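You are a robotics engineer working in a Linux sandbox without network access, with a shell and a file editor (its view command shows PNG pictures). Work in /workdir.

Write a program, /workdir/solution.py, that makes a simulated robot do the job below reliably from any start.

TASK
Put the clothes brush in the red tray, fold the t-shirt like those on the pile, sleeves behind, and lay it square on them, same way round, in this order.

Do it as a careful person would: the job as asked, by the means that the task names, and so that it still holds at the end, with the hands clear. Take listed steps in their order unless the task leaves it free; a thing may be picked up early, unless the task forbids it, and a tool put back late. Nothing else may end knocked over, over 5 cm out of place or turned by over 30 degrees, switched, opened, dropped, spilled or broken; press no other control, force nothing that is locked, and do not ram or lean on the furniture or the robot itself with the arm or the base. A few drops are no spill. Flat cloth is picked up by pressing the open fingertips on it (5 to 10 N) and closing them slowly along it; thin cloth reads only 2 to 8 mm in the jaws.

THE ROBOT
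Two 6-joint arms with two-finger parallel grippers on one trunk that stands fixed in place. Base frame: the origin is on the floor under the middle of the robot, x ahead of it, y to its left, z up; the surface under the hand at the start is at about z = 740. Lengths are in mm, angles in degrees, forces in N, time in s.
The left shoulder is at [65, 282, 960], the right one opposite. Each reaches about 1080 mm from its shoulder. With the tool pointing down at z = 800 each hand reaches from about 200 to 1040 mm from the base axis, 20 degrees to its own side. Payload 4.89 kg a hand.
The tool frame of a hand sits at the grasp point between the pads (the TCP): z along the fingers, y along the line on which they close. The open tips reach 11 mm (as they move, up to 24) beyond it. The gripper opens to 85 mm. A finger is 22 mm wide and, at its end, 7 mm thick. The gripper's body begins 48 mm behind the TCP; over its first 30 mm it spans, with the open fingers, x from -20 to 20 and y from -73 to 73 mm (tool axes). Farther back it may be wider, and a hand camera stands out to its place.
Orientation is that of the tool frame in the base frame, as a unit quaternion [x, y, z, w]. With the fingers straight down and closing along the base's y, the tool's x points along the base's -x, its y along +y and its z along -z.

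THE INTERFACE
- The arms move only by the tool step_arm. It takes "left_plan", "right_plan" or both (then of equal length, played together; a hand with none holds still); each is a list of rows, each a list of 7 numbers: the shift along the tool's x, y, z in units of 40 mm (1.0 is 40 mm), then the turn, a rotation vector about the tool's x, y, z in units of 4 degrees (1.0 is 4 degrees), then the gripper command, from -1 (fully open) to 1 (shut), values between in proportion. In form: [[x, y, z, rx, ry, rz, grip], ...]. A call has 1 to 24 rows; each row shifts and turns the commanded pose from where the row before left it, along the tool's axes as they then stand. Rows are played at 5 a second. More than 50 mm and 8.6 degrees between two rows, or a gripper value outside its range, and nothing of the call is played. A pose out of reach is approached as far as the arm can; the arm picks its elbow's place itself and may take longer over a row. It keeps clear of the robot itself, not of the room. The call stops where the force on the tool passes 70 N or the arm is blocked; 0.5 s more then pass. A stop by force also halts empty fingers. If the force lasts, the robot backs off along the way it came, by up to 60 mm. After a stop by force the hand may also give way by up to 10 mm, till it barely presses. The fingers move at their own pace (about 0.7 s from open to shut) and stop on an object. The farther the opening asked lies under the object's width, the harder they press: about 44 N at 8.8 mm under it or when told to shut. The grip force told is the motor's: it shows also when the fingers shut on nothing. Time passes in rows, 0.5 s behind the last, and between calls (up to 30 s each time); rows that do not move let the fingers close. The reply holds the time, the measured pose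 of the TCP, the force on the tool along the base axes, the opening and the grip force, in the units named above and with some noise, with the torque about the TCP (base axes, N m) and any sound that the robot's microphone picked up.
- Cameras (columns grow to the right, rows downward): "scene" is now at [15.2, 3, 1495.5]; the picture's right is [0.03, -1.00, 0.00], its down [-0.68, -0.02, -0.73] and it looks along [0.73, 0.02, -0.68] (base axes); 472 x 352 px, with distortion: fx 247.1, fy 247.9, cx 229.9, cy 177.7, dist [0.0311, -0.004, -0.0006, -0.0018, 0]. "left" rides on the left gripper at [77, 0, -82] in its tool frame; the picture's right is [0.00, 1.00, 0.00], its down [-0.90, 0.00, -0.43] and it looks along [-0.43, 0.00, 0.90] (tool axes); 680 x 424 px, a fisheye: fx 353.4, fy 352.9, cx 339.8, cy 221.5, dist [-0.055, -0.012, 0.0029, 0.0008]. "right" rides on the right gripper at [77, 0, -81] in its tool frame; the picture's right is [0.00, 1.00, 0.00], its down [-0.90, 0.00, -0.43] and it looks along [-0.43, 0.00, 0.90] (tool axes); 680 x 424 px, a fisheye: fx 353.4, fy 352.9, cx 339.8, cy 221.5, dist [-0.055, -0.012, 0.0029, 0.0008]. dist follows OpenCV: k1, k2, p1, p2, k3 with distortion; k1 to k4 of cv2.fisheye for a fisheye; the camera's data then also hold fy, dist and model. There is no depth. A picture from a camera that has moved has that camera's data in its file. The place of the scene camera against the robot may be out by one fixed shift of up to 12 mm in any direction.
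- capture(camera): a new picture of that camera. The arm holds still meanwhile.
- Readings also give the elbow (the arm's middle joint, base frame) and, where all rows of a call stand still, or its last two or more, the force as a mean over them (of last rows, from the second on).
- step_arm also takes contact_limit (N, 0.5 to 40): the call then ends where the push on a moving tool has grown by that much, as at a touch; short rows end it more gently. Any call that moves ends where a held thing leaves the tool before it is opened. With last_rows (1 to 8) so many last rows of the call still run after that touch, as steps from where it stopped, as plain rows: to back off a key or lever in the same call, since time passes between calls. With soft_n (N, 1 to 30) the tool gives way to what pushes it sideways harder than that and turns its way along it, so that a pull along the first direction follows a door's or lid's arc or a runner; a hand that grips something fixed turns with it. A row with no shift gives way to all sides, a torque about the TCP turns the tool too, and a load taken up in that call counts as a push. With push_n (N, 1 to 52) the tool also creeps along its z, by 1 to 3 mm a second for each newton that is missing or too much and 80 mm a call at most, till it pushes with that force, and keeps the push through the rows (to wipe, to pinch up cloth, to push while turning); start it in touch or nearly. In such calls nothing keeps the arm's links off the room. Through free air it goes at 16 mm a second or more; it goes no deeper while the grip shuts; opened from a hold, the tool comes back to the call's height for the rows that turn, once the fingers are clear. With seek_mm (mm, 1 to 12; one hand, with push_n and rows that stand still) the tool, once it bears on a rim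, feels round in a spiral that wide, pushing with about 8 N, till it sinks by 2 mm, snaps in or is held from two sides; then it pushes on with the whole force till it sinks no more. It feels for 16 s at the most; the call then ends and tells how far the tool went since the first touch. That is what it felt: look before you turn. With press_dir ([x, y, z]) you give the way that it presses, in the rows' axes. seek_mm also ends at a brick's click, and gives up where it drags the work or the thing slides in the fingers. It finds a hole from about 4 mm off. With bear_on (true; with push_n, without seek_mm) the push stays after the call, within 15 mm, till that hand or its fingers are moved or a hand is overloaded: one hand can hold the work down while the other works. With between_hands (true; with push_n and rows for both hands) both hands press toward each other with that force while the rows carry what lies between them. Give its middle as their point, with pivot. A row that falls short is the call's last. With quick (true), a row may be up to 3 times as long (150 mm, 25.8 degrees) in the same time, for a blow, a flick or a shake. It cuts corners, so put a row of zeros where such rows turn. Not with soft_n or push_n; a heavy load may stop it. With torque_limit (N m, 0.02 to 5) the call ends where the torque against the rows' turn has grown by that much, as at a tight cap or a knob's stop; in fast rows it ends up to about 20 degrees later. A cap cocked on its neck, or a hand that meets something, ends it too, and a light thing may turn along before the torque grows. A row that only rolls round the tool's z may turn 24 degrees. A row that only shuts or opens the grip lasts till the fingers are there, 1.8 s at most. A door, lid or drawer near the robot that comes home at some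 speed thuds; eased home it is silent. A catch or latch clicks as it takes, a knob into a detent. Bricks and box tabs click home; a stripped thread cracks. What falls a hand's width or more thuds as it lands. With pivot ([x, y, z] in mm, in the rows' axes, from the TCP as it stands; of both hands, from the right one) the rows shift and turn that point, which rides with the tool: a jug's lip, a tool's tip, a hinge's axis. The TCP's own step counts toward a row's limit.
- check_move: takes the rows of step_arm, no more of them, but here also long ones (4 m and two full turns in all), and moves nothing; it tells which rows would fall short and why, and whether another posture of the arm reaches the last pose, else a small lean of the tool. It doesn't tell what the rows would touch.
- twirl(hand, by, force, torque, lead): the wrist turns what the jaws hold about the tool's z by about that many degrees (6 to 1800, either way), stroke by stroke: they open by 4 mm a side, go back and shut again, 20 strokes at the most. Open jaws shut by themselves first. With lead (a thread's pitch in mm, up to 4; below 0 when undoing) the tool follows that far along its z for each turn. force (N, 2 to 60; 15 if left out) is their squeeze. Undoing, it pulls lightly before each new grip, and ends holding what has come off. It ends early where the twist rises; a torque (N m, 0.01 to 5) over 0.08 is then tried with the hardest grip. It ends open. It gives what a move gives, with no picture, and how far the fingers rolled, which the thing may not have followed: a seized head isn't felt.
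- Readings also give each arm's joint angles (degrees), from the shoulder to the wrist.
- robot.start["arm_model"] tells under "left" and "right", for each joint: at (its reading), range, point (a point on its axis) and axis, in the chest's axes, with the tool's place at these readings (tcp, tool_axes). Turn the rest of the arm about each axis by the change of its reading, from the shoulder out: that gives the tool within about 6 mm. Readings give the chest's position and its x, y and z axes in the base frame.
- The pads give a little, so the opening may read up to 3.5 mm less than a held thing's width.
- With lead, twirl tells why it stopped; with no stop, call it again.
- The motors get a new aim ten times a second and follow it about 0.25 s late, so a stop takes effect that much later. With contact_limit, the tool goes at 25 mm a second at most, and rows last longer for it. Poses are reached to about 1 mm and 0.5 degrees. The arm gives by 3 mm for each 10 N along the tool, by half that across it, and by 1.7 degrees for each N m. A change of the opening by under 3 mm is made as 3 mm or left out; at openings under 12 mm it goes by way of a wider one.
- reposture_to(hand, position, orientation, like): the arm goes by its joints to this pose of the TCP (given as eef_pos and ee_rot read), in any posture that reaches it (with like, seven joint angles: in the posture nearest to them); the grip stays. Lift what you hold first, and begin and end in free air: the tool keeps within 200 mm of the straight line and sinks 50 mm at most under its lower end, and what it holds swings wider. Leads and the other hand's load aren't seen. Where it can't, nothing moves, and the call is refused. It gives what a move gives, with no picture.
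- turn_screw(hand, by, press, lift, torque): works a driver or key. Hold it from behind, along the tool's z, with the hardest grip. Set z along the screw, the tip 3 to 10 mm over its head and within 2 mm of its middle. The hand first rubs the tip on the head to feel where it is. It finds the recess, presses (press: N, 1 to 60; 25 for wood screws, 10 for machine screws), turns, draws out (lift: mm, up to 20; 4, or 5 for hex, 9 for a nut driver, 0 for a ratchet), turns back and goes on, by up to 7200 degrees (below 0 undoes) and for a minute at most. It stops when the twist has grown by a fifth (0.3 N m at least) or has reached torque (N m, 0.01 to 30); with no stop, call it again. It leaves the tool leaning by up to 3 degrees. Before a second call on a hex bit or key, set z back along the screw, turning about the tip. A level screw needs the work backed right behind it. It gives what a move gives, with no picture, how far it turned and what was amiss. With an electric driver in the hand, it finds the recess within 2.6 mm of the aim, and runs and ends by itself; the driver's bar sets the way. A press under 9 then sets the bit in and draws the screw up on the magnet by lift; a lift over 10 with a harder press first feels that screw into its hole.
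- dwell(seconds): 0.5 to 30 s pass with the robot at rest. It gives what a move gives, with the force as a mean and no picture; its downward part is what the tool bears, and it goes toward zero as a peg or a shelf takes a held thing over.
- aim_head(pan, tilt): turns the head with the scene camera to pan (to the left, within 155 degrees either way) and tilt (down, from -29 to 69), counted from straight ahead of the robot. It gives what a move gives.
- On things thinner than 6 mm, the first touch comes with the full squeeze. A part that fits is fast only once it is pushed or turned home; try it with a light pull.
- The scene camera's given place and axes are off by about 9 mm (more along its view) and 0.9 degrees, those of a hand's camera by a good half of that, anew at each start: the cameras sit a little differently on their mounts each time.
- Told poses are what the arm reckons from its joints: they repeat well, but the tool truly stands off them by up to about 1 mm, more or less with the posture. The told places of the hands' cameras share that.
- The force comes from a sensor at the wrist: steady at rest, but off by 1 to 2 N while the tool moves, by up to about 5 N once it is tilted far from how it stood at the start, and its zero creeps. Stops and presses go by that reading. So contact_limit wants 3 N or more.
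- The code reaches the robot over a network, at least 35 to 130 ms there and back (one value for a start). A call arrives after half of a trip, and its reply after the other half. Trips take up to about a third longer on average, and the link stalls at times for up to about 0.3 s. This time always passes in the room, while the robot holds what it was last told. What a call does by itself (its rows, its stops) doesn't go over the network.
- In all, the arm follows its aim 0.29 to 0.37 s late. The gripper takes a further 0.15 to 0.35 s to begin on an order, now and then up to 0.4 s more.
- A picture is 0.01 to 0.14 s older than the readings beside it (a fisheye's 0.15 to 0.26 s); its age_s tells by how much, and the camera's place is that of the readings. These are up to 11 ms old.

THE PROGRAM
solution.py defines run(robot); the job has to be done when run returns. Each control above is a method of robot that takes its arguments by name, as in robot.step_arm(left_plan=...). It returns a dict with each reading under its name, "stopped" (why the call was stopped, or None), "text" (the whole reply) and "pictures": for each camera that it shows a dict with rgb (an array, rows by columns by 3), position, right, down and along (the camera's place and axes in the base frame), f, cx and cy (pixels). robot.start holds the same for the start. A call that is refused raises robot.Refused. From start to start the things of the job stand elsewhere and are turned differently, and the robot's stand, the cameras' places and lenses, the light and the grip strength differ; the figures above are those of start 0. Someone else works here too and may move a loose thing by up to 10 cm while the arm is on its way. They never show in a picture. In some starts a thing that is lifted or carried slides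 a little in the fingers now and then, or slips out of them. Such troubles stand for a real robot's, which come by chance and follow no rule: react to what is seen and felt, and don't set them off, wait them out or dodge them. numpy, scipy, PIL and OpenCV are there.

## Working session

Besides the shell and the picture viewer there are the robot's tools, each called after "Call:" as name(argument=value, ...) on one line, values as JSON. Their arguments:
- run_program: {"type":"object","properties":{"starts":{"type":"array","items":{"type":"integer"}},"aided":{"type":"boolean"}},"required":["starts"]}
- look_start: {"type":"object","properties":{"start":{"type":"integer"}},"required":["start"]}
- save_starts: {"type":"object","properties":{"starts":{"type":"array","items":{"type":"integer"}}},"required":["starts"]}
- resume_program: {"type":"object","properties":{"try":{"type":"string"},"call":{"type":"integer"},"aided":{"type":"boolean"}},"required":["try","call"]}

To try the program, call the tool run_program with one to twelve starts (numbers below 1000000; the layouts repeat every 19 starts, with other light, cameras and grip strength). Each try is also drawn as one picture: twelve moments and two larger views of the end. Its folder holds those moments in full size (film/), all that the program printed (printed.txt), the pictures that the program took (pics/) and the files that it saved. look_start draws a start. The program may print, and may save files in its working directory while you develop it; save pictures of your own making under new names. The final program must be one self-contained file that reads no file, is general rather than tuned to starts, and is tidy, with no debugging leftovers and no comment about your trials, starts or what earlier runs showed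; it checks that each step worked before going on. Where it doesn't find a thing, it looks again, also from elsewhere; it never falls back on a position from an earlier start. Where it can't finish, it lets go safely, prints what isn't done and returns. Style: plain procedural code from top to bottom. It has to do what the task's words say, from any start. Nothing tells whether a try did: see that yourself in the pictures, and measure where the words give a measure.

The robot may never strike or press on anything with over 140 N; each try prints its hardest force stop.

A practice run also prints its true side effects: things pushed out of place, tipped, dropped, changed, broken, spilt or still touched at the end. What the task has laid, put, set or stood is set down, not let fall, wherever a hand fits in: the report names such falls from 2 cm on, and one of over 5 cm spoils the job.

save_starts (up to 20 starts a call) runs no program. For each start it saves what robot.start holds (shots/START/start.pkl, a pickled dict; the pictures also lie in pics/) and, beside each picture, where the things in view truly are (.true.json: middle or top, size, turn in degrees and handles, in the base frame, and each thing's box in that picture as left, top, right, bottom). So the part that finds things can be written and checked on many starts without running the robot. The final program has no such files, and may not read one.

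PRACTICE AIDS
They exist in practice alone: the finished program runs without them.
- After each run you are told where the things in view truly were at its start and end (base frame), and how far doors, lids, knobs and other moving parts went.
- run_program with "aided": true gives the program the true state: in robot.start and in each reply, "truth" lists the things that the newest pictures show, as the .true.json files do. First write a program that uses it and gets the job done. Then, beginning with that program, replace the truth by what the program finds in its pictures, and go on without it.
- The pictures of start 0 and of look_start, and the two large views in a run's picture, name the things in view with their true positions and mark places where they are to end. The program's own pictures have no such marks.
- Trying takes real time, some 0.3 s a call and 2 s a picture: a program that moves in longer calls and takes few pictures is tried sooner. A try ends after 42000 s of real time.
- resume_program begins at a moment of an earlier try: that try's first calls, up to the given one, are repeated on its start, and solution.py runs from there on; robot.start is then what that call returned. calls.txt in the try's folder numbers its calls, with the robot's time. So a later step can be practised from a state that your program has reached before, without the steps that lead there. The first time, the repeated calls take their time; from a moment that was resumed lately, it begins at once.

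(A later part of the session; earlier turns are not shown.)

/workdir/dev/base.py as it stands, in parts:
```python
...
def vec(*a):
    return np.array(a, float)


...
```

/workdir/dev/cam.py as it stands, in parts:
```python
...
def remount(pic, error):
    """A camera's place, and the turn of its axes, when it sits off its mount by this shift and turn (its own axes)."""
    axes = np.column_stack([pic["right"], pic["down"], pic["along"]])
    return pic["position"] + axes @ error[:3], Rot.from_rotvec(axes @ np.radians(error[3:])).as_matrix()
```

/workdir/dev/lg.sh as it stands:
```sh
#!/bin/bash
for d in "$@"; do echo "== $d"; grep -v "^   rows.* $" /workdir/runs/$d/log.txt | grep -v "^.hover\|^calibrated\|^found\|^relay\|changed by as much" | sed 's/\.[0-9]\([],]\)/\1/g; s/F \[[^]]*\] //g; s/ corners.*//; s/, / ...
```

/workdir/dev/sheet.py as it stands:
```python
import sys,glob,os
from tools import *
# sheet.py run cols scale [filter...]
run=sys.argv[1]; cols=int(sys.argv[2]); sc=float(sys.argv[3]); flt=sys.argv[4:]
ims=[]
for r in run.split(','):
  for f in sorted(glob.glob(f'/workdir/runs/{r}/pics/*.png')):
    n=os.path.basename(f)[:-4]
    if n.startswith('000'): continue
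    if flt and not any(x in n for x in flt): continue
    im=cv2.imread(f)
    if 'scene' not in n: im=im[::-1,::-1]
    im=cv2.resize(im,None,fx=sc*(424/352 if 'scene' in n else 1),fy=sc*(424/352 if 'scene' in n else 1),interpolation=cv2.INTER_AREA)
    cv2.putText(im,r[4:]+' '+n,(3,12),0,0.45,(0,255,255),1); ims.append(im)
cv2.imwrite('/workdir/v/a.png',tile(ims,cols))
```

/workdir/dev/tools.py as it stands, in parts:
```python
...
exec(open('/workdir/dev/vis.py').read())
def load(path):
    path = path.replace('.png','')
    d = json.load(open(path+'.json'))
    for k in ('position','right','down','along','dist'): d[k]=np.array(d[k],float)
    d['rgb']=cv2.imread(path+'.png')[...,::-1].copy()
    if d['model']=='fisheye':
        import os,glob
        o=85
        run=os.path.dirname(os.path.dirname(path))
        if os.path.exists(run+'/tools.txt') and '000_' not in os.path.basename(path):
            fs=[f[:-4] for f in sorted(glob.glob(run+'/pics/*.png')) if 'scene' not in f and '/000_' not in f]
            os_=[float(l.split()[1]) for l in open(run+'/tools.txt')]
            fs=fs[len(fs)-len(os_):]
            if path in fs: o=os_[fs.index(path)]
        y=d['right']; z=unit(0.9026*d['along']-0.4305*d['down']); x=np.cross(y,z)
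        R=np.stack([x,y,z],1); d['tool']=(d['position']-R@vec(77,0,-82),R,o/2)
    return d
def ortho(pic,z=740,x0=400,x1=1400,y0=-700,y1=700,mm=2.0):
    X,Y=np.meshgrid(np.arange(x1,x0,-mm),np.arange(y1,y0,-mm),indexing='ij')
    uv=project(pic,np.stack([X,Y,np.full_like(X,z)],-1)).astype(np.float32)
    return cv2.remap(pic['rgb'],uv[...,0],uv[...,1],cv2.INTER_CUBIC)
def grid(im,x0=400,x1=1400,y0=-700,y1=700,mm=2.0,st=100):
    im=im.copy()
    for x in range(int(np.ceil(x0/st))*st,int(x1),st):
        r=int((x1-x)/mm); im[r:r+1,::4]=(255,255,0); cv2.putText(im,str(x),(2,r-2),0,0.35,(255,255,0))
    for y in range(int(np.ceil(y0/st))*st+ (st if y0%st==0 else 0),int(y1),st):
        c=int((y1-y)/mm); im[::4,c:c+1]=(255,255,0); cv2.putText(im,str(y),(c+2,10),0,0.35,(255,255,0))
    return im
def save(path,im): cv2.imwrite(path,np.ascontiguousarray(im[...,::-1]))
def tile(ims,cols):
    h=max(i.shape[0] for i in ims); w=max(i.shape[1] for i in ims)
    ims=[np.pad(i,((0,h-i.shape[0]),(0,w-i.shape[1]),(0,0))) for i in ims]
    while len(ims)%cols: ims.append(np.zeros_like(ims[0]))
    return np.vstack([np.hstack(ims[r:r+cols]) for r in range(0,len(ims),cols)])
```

```bash
cd /workdir/dev; ./lg.sh 010_start0 010_start2 010_start3
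```

```text
== 010_start0
[tray] clock 57.1 | l [751,828,786] o 4.5 | r [559,-479,1078] o 85.2 
  truth tip  [[855,-122,743],[829,-18,742],[972,-109,752],[788,-97,741]] neck [879,81,744] open 0.12 top 884.0
  tip [892.  77. 744.] turn -7
[pinched] clock 72.5 | l [889,53,773] o 6.0 | r [559,-479,1079] o 85.2 
  truth hang  [[637,-112,1265],[736,-110,1385],[822,-63,1442],[743,12,1176]] neck [780,-44,1493] open 0.09 top 1589.0
  hang [ 740.   -5. 1162.] 408
  truth tip  [[666,156,769],[697,272,770],[805,352,741],[720,186,741]] neck [766,425,795] open 0.16 top 920.0
  tip [715. 134. 744.] turn 9
[pinched] clock 85.6 | l [742,445,889] o 4.0 | r [710,158,765] o 3.2 
SPAN 314
  truth hang  [[756,263,1099],[712,122,859],[755,276,925],[746,174,1567]] neck [803,219,1235] open 0.1 top 1579.0
  hang [740. 133. 851.] 719
  truth tip  [[765,-120,794],[672,31,744],[788,40,757],[745,-587,850]] neck [802,-264,781] open 0.3 top 885.0
  tip [766.  53. 744.] turn -2
[pinched] clock 100.0 | l [765,28,766] o 4.0 | r [741,-614,887] o 3.2 
SPAN 654
  truth hang  [[632,27,817],[716,-5,1044],[743,-6,1551],[713,-86,891]] neck [806,7,1233] open 0.08 top 1571.0
  hang [740.  29. 729.] 800
  truth tip  [[655,116,742],[663,425,741],[737,850,863],[754,166,746]] neck [807,516,744] open 0.29 top 880.0
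  tip [649. 113. 744.] turn -8
[pinched] clock 118.9 | l [737,838,888] o 4.0 | r [653,136,763] o 4.0 
SPAN 718
[diagonal] clock 122.1 | l [691,420,1301] o 4.0 | r [691,-298,1297] o 4.0 
  truth diagonal  [[692,-316,1276],[672,-10,951],[692,432,1276],[698,-104,833]] neck [704,259,954] open 0.15 top 1305.0
  low [700. -91. 852.] print 0.0011960132890365448
  truth tip  [[963,-88,742],[719,223,750],[964,655,876],[692,122,741]] neck [734,490,742] open 0.48 top 894.0
  tip [658. 179. 744.] turn 2
[pinched] clock 134.5 | l [959,644,900] o 4.0 | r [682,180,767] o 4.5 
  truth hang  [[836,224,1113],[765,171,895],[683,216,978],[742,167,1539]] neck [717,146,1285] open 0.09 top 1585.0
  hang [740. 172. 934.] 636
  truth tip  [[859,-140,746],[775,33,741],[657,55,746],[739,-538,824]] neck [709,-265,756] open 0.31 top 885.0
  tip [805.  77. 744.] turn 2
[pinched] clock 149.0 | l [804,51,768] o 4.5 | r [737,-533,888] o 3.5 
SPAN 602
  truth hang  [[667,27,1138],[760,-2,1520],[693,-56,1144],[724,-36,874]] neck [699,-172,1008] open 0.1 top 1568.0
  hang [740. -40. 861.] 709
  truth tip  [[741,507,742],[738,763,814],[746,418,742],[748,140,744]] neck [736,173,759] open 0.3 top 880.0
  tip [733. 125. 744.] turn -9
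[pinched] clock 161.6 | l [742,747,888] o 4.0 | r [737,148,765] o 3.5 
SPAN 611
  truth hang  [[710,61,1065],[760,199,827],[725,240,914],[750,155,1564]] neck [641,184,1254] open 0.08 top 1586.0
  hang [740. 203. 870.] 700
  truth tip  [[762,-193,747],[778,118,747],[711,64,750],[746,-611,866]] neck [627,-298,757] open 0.31 top 891.0
  tip [769. 110. 744.] turn -8
[pinched] clock 176.4 | l [765,83,766] o 2.0 | r [739,-602,892] o 3.5 
SPAN 698
  truth hang  [[747,58,1149],[738,20,1529],[640,-43,1032],[626,9,826]] neck [773,-76,899] open 0.09 top 1566.0
  hang [740.  28. 711.] 800
  truth tip  [[645,550,742],[734,857,845],[622,335,742],[638,131,748]] neck [806,198,753] open 0.44 top 876.0
  tip [721. 122. 744.] turn 1
[pinched] clock 190.1 | l [740,839,888] o 2.0 | r [719,146,765] o 3.5 
SPAN 704
  truth hang  [[809,140,1050],[731,216,846],[685,146,987],[723,134,1518]] neck [790,122,1331] open 0.09 top 1581.0
  hang [740. 239. 865.] 705
  truth tip  [[787,-100,746],[681,120,742],[713,-53,741],[735,-615,819]] neck [729,-386,742] open 0.36 top 887.0
  tip [691. 119. 744.] turn -2
[pinched] clock 204.5 | l [691,94,766] o 2.0 | r [737,-605,890] o 3.2 
SPAN 712
[TROUBLE the shirt doesn't open out] clock 204.5 | l [691,94,766] o 2.0 | r [737,-605,890] o 3.2 
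  truth trouble  [[787,-100,746],[683,119,741],[713,-53,741],[736,-614,819]] neck [729,-386,742] open 0.35 top 887.0
== 010_start2
[tray] clock 61.3 | l [750,829,787] o 4.3 | r [557,-479,1081] o 85.1 
  truth tip  [[885,82,743],[911,-23,742],[767,68,752],[952,57,741]] neck [861,-121,744] open 0.12 top 884.0
  tip [916.  80. 744.] turn 2
[pinched] clock 71.2 | l [917,62,778] o 4.9 | r [557,-479,1081] o 85.1 
  truth hang  [[727,21,1416],[685,48,1303],[712,-92,1058],[749,73,1294]] neck [824,-18,1155] open 0.08 top 1590.0
  hang [ 740.  -72. 1053.] 517
  truth tip  [[732,495,742],[651,438,741],[624,125,741],[745,387,741]] neck [769,158,742] open 0.24 top 917.0
  tip [685.  77. 744.] turn 3
[pinched] clock 89.8 | l [739,555,890] o 4.3 | r [683,102,767] o 5.6 
SPAN 473
  truth hang  [[816,146,853],[656,216,1047],[741,143,1520],[676,122,994]] neck [813,166,1317] open 0.07 top 1579.0
  hang [740. 149. 929.] 641
  truth tip  [[844,134,742],[614,-26,761],[723,-555,810],[669,6,752]] neck [787,-301,782] open 0.32 top 887.0
  tip [832. 140. 744.] turn 6
[pinched] clock 108.5 | l [836,116,766] o 7.2 | r [742,-540,892] o 2.9 
SPAN 675
  truth hang  [[746,-3,1550],[714,92,1212],[684,-16,847],[754,87,1077]] neck [757,-51,928] open 0.05 top 1579.0
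  hang [740.  -0. 821.] 749
  truth tip  [[738,796,861],[736,547,741],[667,60,746],[742,444,741]] neck [761,155,742] open 0.27 top 893.0
  tip [679.  65. 744.] turn -12
[pinched] clock 126.9 | l [738,785,888] o 6.5 | r [685,89,767] o 7.6 
SPAN 708
  truth hang  [[771,276,845],[676,275,1069],[743,130,1546],[695,139,1093]] neck [743,153,1471] open 0.07 top 1583.0
  hang [740. 273. 919.] 651
  truth tip  [[770,171,742],[659,-40,754],[743,-579,876],[746,-110,741]] neck [741,-440,786] open 0.26 top 886.0
  tip [769. 173. 744.] turn -5
[pinched] clock 144.1 | l [767,151,765] o 6.8 | r [741,-548,887] o 6.5 
SPAN 711
  truth hang  [[729,8,1540],[624,-77,1201],[742,-209,861],[682,-102,1074]] neck [755,-75,923] open 0.09 top 1578.0
  hang [740. -90. 940.] 630
  truth tip  [[728,695,883],[670,373,741],[733,-37,747],[647,200,757]] neck [752,105,742] open 0.3 top 894.0
  tip [730. -34. 744.] turn -22
[pinched] clock 156.4 | l [740,670,891] o 4.3 | r [738,-13,766] o 3.6 
SPAN 696
  truth hang  [[643,271,828],[799,139,1051],[742,137,1553],[815,296,929]] neck [762,115,1249] open 0.08 top 1582.0
  hang [740. 304. 767.] 800
  truth tip  [[650,53,749],[717,-228,741],[740,-716,873],[810,-47,741]] neck [722,-391,749] open 0.31 top 882.0
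  tip [640.  41. 744.] turn 27
[pinched] clock 174.1 | l [651,19,766] o 7.6 | r [738,-695,886] o 3.2 
SPAN 730
[diagonal] clock 177.4 | l [692,423,1297] o 4.3 | r [690,-306,1299] o 3.2 
  truth diagonal  [[693,459,1279],[670,143,958],[691,-326,1287],[695,193,811]] neck [683,-159,958] open 0.13 top 1298.0
  low [700. 189. 831.] print 0.0
  truth tip  [[960,485,881],[738,175,759],[967,-267,804],[705,224,741]] neck [737,-128,742] open 0.5 top 900.0
  tip [661. 221. 744.] turn -16
[pinched] clock 194.4 | l [958,449,899] o 4.3 | r [685,215,767] o 6.8 
[side] clock 198.0 | l [597,407,1448] o 4.3 | r [600,-102,1449] o 6.8 
  truth side  [[600,439,1432],[614,311,1118],[543,55,811],[606,-80,1424]] neck [544,-118,1110] open 0.12 top 1451.0
  print 0.02695515532454974
   rows 18 quick True took 2.0 miss 673 stopped in row 5 (right hand): the held thing left the tool; the commanded pose is now the measured one
[TROUBLE stopped in row 5 (right hand): the held thing left the tool; the commanded pose is now the measured one] clock 200.0 | l [502,510,1222] o 4.3
  truth trouble  [[503,544,1206],[370,456,819],[546,602,475],[391,528,692]] neck [429,674,575] open 0.11 top 1223.0
== 010_start3
[tray] clock 59.4 | l [750,828,786] o 4.8 | r [559,-479,1078] o 85.1 
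  truth tip  [[885,82,743],[911,-23,742],[767,68,752],[952,57,741]] neck [861,-121,744] open 0.12 top 884.0
  tip [919.  80. 744.] turn 1
[pinched] clock 70.0 | l [919,64,779] o 4.0 | r [559,-479,1078] o 85.1 
  truth hang  [[771,22,1403],[676,49,1290],[648,-78,1043],[755,8,1138]] neck [768,-54,1099] open 0.08 top 1585.0
  hang [ 740. -100.  990.] 580
  truth tip  [[736,575,742],[657,472,742],[682,129,742],[729,227,747]] neck [761,135,742] open 0.27 top 913.0
  tip [793. 101. 744.] turn 28
[pinched] clock 87.6 | l [737,619,892] o 4.0 | r [781,122,765] o 7.7 
SPAN 515
  truth hang  [[781,164,873],[759,235,933],[684,120,1313],[737,134,1182]] neck [747,157,1561] open 0.06 top 1586.0
  hang [740. 154. 940.] 630
  truth tip  [[730,85,759],[662,114,742],[711,-377,766],[707,-259,743]] neck [741,-517,848] open 0.26 top 905.0
  tip [679. 110. 744.] turn 27
[pinched] clock 101.5 | l [692,89,769] o 3.5 | r [740,-529,890] o 4.0 
SPAN 633
  truth hang  [[845,-32,1155],[757,-4,1521],[782,-122,1038],[772,-180,834]] neck [777,-15,904] open 0.1 top 1568.0
  hang [ 740. -117.  786.] 784
  truth tip  [[765,602,742],[737,852,841],[774,320,741],[884,175,741]] neck [654,177,742] open 0.39 top 877.0
  tip [784. 119. 744.] turn 3
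[pinched] clock 119.9 | l [740,822,888] o 3.5 | r [782,144,766] o 6.8 
SPAN 690
  truth hang  [[772,104,1022],[692,221,850],[779,95,1025],[819,183,1485]] neck [814,193,1379] open 0.08 top 1578.0
  hang [740. 234. 844.] 726
  truth tip  [[735,-122,744],[711,85,742],[705,-168,741],[790,-621,762]] neck [803,-489,781] open 0.36 top 890.0
  tip [724.  86. 744.] turn 8
[pinched] clock 138.9 | l [728,61,767] o 4.4 | r [745,-624,887] o 3.5 
SPAN 696
  truth hang  [[783,64,1161],[741,4,1536],[705,72,1047],[824,38,823]] neck [702,16,894] open 0.08 top 1565.0
  hang [ 740.   59. 1019.] 551
  truth tip  [[780,235,752],[737,611,865],[702,144,741],[808,-118,741]] neck [682,-12,742] open 0.37 top 877.0
  truth tip  [[780,235,752],[737,611,864],[702,144,741],[808,-118,741]] neck [682,-12,742] open 0.37 top 877.0
  tip [ 727. -127.  744.] turn -1
[pinched] clock 158.8 | l [744,587,890] o 2.9 | r [727,-104,766] o 5.3 
SPAN 703
  truth hang  [[803,230,1049],[725,242,846],[807,180,988],[775,141,1527]] neck [807,227,1335] open 0.09 top 1580.0
  hang [ 740. -899.  171.] 800
  truth tip  [[802,-215,761],[701,49,742],[775,-155,749],[782,-713,810]] neck [803,-499,782] open 0.38 top 883.0
  tip [706.  44. 744.] turn 6
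[pinched] clock 172.6 | l [709,19,767] o 2.9 | r [749,-694,884] o 5.3 
SPAN 724
[diagonal] clock 175.0 | l [690,419,1297] o 2.9 | r [689,-302,1301] o 5.3 
  truth diagonal  [[708,132,927],[693,439,1287],[673,120,843],[711,-335,1226]] neck [670,-212,1024] open 0.15 top 1299.0
  low [700. 118. 839.] print 0.01784529164515891
   out of reach: right -25
[TROUBLE a hand fell short] clock 177.5 | l [704,293,1149] o 2.4 | r [644,-293,1377] o 85.1 
  truth trouble  [[754,463,791],[705,313,1140],[627,593,772],[801,307,747]] neck [639,453,741] open 0.18 top 1145.0
```

```bash
cd /workdir/dev; ./lg.sh 010_start5 010_start7 010_start9 | grep -v "truth tip\|truth hang\|pinched\|  tip"; grep -h "rows" ../runs/010_start7/log.txt | tail -32 | cut -c1-60 | tr '\n' ';'; grep -h "hover\|pinched" ../runs/010_start7/log.txt | head -6 | cut -c1-200; python3 sheet.py 010_start7,010_start9 4 0.68 0[6-9][0-9]_ 
```

```text
== 010_start5
[tray] clock 60.8 | l [748,827,787] o 4.4 | r [559,-479,1078] o 85.1 
  hang [ 740.  -38. 1158.] 412
SPAN 343
  hang [740. 168. 826.] 744
SPAN 662
  hang [ 740.  -36. 1008.] 562
SPAN 668
  hang [740. 335. 812.] 758
SPAN 718
[diagonal] clock 130.5 | l [693,416,1297] o 2.3 | r [689,-297,1298] o 4.4 
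  truth diagonal  [[699,116,944],[699,438,1294],[685,171,801],[689,-312,1279]] neck [675,-175,947] open 0.14 top 1296.0
  low [700. 133. 789.] print 0.00892976142876183
   out of reach: right -26
[TROUBLE a hand fell short] clock 134.1 | l [706,291,1151] o 2.3 | r [642,-288,1377] o 85.1 
  truth trouble  [[635,476,801],[710,314,1149],[595,507,669],[716,243,755]] neck [695,436,741] open 0.15 top 1149.0
== 010_start7
[tray] clock 57.9 | l [750,829,785] o 4.7 | r [560,-479,1083] o 85.0 
  hang [ 740.   -5. 1147.] 423
SPAN 335
  hang [740. 209. 846.] 724
SPAN 665
  hang [740. -32. 738.] 800
SPAN 718
[diagonal] clock 122.3 | l [690,418,1299] o 2.0 | r [690,-295,1299] o 4.7 
  truth diagonal  [[738,136,953],[702,428,1266],[698,169,783],[689,-317,1282]] neck [694,-170,950] open 0.17 top 1298.0
  low [700. 186. 818.] print 0.006308832365311436
[side] clock 136.1 | l [600,408,1449] o 2.0 | r [601,-106,1447] o 5.5 
  truth side  [[595,362,1005],[613,418,1416],[594,-20,1267],[561,-122,972]] neck [641,-165,1305] open 0.14 top 1444.0
  print 0.0
[flat] clock 141.8 | l [751,504,786] o 2.0 | r [647,-4,785] o 4.3 
  truth flat  [[1067,378,744],[767,538,749],[794,59,748],[986,29,741]] neck [774,-74,742] open 0.59 top 796.0
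== 010_start9
[tray] clock 56.1 | l [750,829,785] o 4.8 | r [562,-478,1079] o 85.2 
  hang [ 740. -141. 1071.] 499
SPAN 508
  hang [740. 285. 855.] 715
SPAN 704
  hang [740. -61. 830.] 740
SPAN 726
[diagonal] clock 109.9 | l [691,422,1299] o 4.0 | r [688,-301,1296] o 7.2 
  truth diagonal  [[689,459,1284],[669,141,957],[691,-328,1279],[649,143,838]] neck [682,-191,1009] open 0.14 top 1297.0
  low [700. 159. 805.] print 0.0
[side] clock 128.3 | l [596,406,1450] o 4.0 | r [600,-112,1446] o 7.2 
  truth side  [[599,444,1434],[617,181,1130],[566,60,800],[609,-106,1428]] neck [572,-89,1097] open 0.11 top 1446.0
  print 0.03168266801414856
[flat] clock 132.9 | l [929,508,788] o 4.0 | r [1024,-3,789] o 7.2 
  truth flat  [[933,545,747],[683,254,753],[599,61,531],[1043,102,754]] neck [743,-84,744] open 0.57 top 781.0
   rows 7 quick True took 3.2 miss 1 ;   rows 17 quick True took 4.4 miss 2 ;   rows 1 quick False took 0.9 miss 0 ;   rows 1 quick False took 1.4 miss 12 stopped in row 1 (rig;   rows 3 quick True took 1.9 miss 1 ;   rows 6 quick True took 3.0 miss 3 ;   rows 4 quick True took 1.7 miss 1 ;   rows 5 quick True took 2.6 miss 1 ;   rows 7 quick True took 3.0 miss 2 ;   rows 2 quick False took 2.0 miss 1 ;   rows 1 quick False took 1.5 miss 12 stopped in row 1 (lef;   rows 3 quick False took 1.7 miss 1 ;   rows 13 quick True took 3.7 miss 2 ;   rows 3 quick True took 2.4 miss 2 ;   rows 6 quick True took 2.3 miss 1 ;   rows 5 quick True took 1.8 miss 3 ;   rows 8 quick True took 3.4 miss 5 ;   rows 13 quick True took 4.4 miss 3 ;   rows 5 quick True took 1.9 miss 1 ;   rows 11 quick True took 4.0 miss 5 ;   rows 14 quick True took 4.6 miss 4 ;   rows 5 quick True took 2.7 miss 1 ;   rows 11 quick True took 4.1 miss 5 ;   rows 13 quick True took 4.5 miss 5 ;   rows 4 quick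 True took 2.7 miss 1 ;   rows 7 quick True took 2.5 miss 3 ;   rows 7 quick True took 2.4 miss 3 ;   rows 10 quick True took 2.8 miss 2 ;   rows 5 quick True took 1.9 miss 1 ;   rows 12 quick True took 3.2 miss 3 ;   rows 21 quick True took 5.7 miss 2 ;   rows 9 quick True took 3.3 miss 1 ;[hover] real 127 clock 64.4 | l [889.4, 53.2, 772.2] F [-1.1, 1.3, 7.3] o 50.7 | r [560.4, -479.8, 1083.0] F [0.6, -0.1, 0.4] o 85.0 
[pinched] real 248 clock 68.2 | l [888.7, 53.1, 774.4] F [-1.3, 0.9, 6.6] o 7.0 | r [560.1, -479.8, 1083.1] F [0.1, -0.6, 0.9] o 85.0 
[hover] real 443 clock 77.9 | l [741.4, 460.9, 890.0] F [-0.7, 0.5, -1.6] o 4.3 | r [677.9, 155.8, 769.9] F [-0.6, 0.1, 1.2] o 50.3 
[pinched] real 508 clock 81.4 | l [741.4, 460.7, 890.0] F [-0.5, 0.5, -1.0] o 4.3 | r [678.3, 155.7, 766.8] F [-0.6, 0.1, 5.8] o 5.1 
[hover] real 666 clock 92.7 | l [627.8, 24.3, 768.0] F [-0.3, 0.5, 0.1] o 50.3 | r [742.0, -619.6, 888.2] F [-0.5, 1.1, -0.1] o 3.9 
[pinched] real 787 clock 100.6 | l [628.5, 23.6, 766.2] F [-1.8, -0.8, 6.2] o 5.9 | r [741.8, -619.7, 888.4] F [0.0, 0.5, 0.2] o 3.9 Traceback (most recent call last):
  File "/workdir/dev/sheet.py", line 15, in <module>
    cv2.imwrite('/workdir/v/a.png',tile(ims,cols))
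                                   ~~~~^^^^^^^^^^
  File "/workdir/dev/tools.py", line 36, in tile
    h=max(i.shape[0] for i in ims); w=max(i.shape[1] for i in ims)
ValueError: max() iterable argument is empty
```

View /workdir/runs/010_start9/film.png

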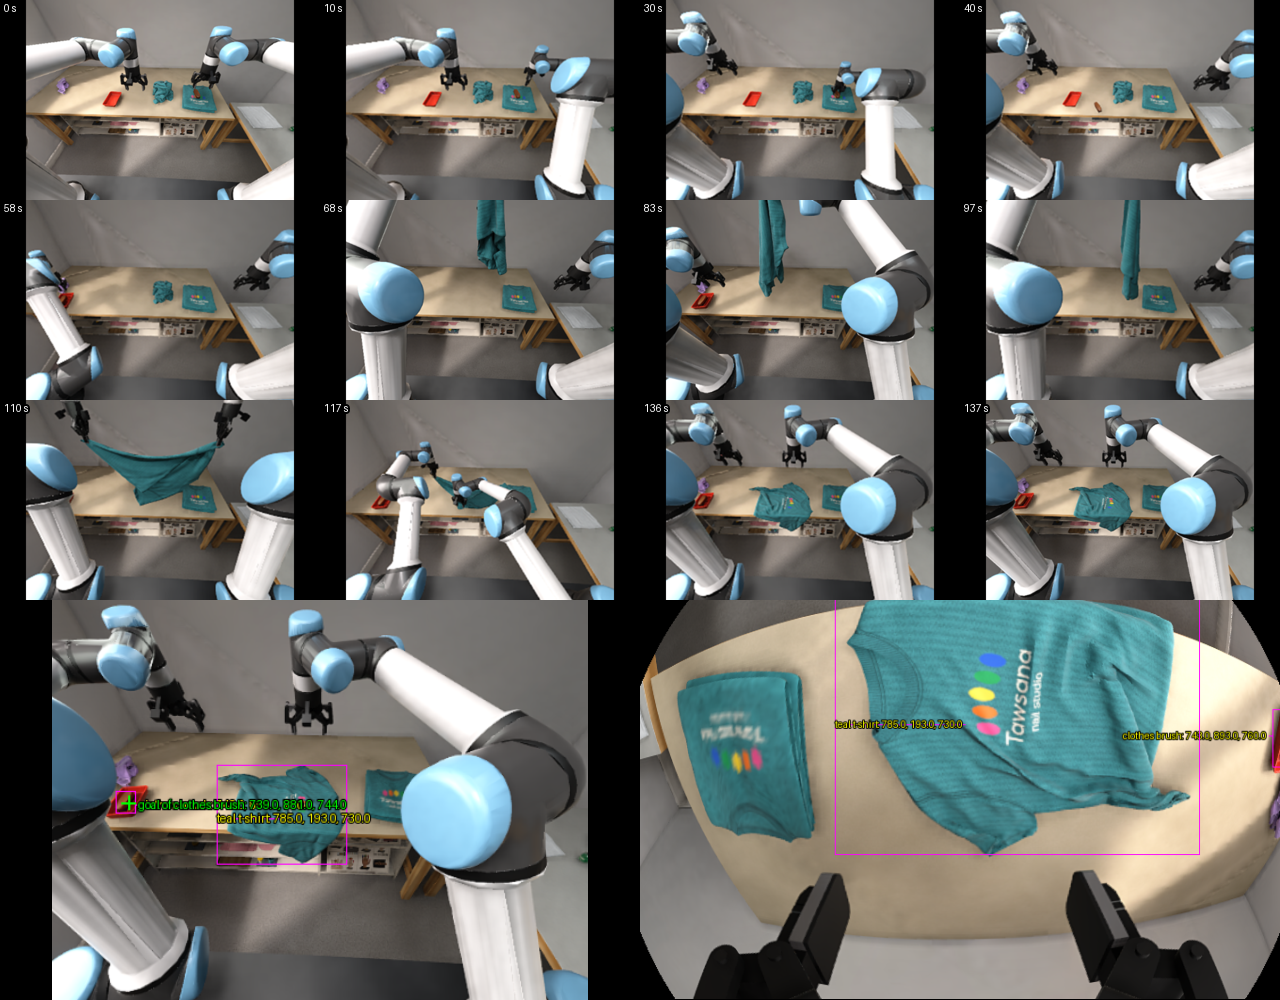

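```bash
cd /workdir/dev; cat > last.py <<'E'
import sys,glob,os
from tools import *
# last.py cols scale run:from:to ...
cols=int(sys.argv[1]); sc=float(sys.argv[2]); ims=[]
for a in sys.argv[3:]:
    r,i,j=(a.split(':')+['',''])[:3]
    fs=sorted(glob.glob(f'/workdir/runs/{r}/pics/*.png'))
    for f in fs[int(i) if i else None:int(j) if j else None]:
        n=os.path.basename(f)[:-4]; im=cv2.imread(f)
        if 'scene' not in n: im=im[::-1,::-1]
        k=sc*(424/352 if 'scene' in n else 1)
        im=cv2.resize(im,None,fx=k,fy=k,interpolation=cv2.INTER_AREA)
        cv2.putText(im,r[4:]+' '+n,(3,12),0,0.45,(0,255,255),1); ims.append(im)
cv2.imwrite('/workdir/v/a.png',tile(ims,cols))
E
python3 last.py 4 0.7 010_start9:-6:-2 010_start7:-6:-2 010_start2:-4
```

```text
(no output)
```

View /workdir/v/a.png

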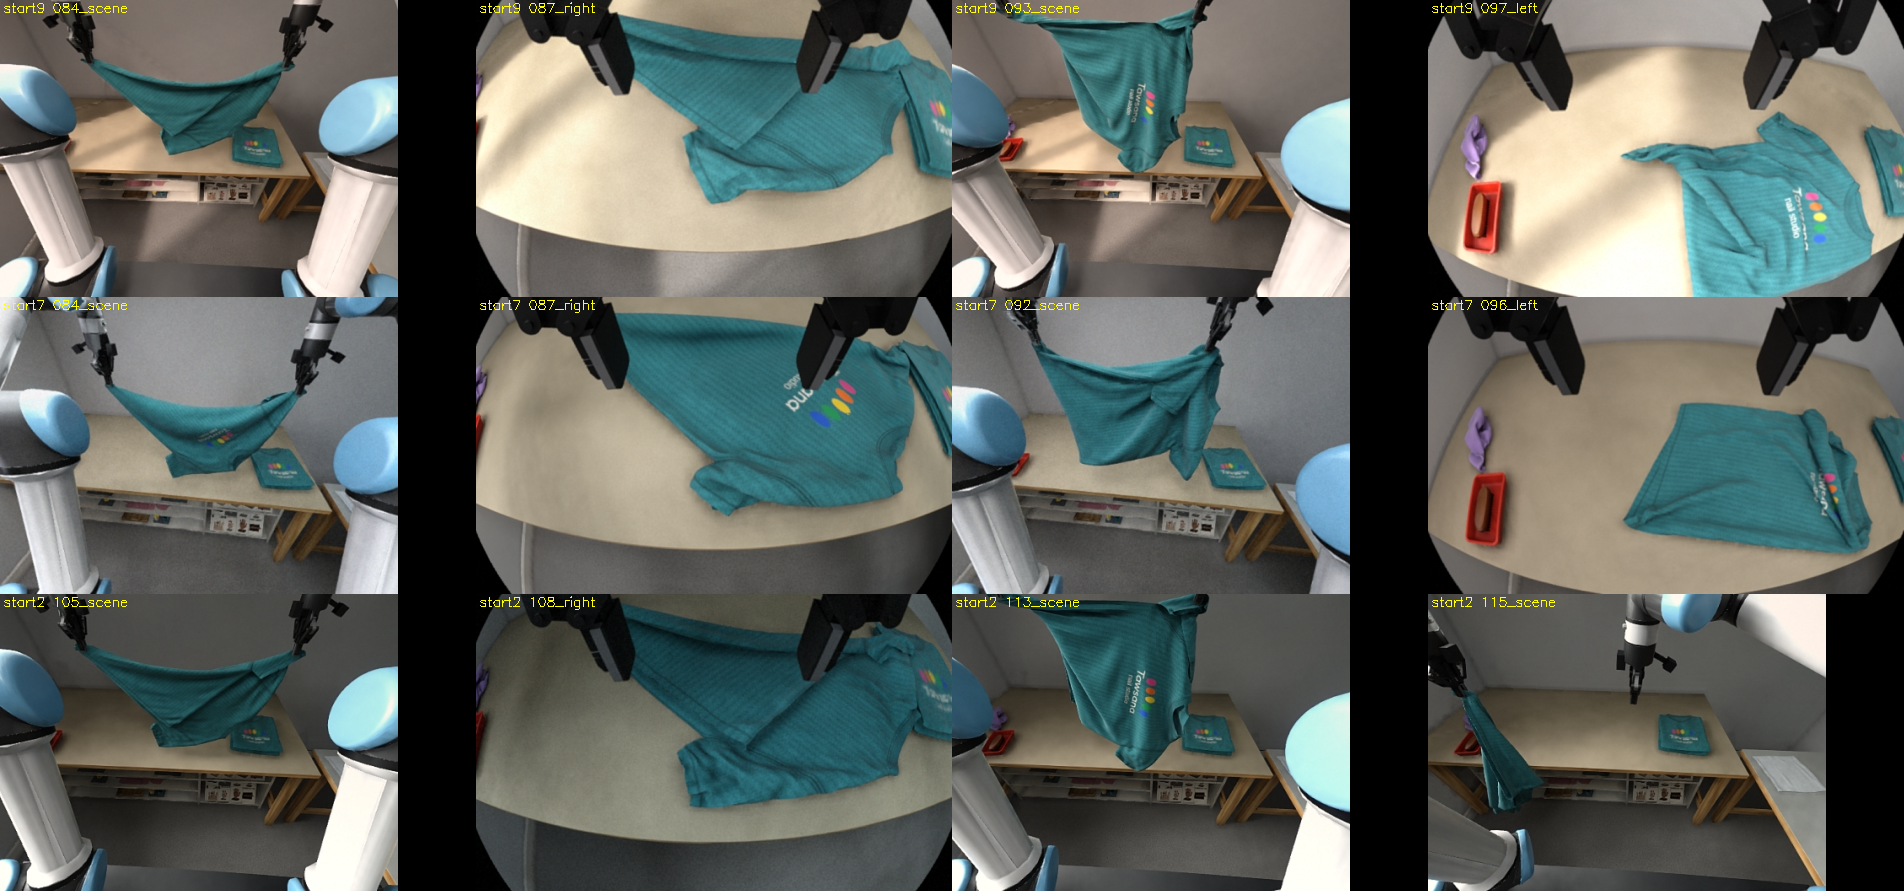

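```bash
cd /workdir/dev; python3 - <<'E'
s=open('tools.py').read()
s=s.replace("""        R=np.stack([x,y,z],1); d['tool']=(d['position']-R@vec(77,0,-82),R,o/2)
""","""        R=np.stack([x,y,z],1); d['tool']=(d['position']-R@vec(77,0,-82),R,o/2)
        h='left' if 'left' in os.path.basename(path) else 'right'
        if cal and os.path.exists(run+'/log.txt'):
            for l in open(run+'/log.txt'):
                if l.startswith('calibrated '+h):
                    m=np.array(l[l.index('[')+1:l.index(']')].split(),float)[:6]
                    d['position'],T=remount(d,m)
                    for k in ('right','down','along'): d[k]=T@d[k]
""").replace("def load(path):","def load(path,cal=True):")
open('tools.py','w').write(s)
E
cat > /tmp/o.py <<'E'
import sys; sys.path.insert(0,'/workdir/dev')
from tools import *
ims=[]
for n,b in (('010_start9/pics/087_right',(560,1060,-200,500)),('010_start7/pics/087_right',(560,1060,-200,500)),('010_start9/pics/098_right',(580,1080,-140,560)),('010_start7/pics/097_right',(580,1080,-140,560))):
    p=load('/workdir/runs/'+n); im=ortho(p,744,*b,mm=0.8)
    im=np.clip((im/255.)**0.8*290,0,255).astype(np.uint8)
    ims.append(grid(im,*b,mm=0.8))
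save('/workdir/v/a.png',tile(ims,2))
E
python3 /tmp/o.py; grep "truth tip\|truth flat" ../runs/010_start9/log.txt | tail -2 | cut -c1-150;  grep "truth tip" ../runs/010_start7/log.txt | tail -1 | cut -c1-150
```

```text
  truth tip H1 H2 S1 S2 [[957, 486, 884], [755, 166, 747], [969, -272, 783], [707, 169, 741]] neck [807, -164, 742] open 0.44 top 895.0 corners [[739,
  truth flat H1 H2 S1 S2 [[933, 545, 747], [683, 254, 753], [599, 61, 531], [1043, 102, 754]] neck [743, -84, 744] open 0.57 top 781.0 corners [[664, 
  truth tip H1 H2 S1 S2 [[783, 164, 742], [972, 458, 866], [687, 191, 741], [995, -249, 775]] neck [744, -98, 742] open 0.54 top 894.0 corners [[664, 
```

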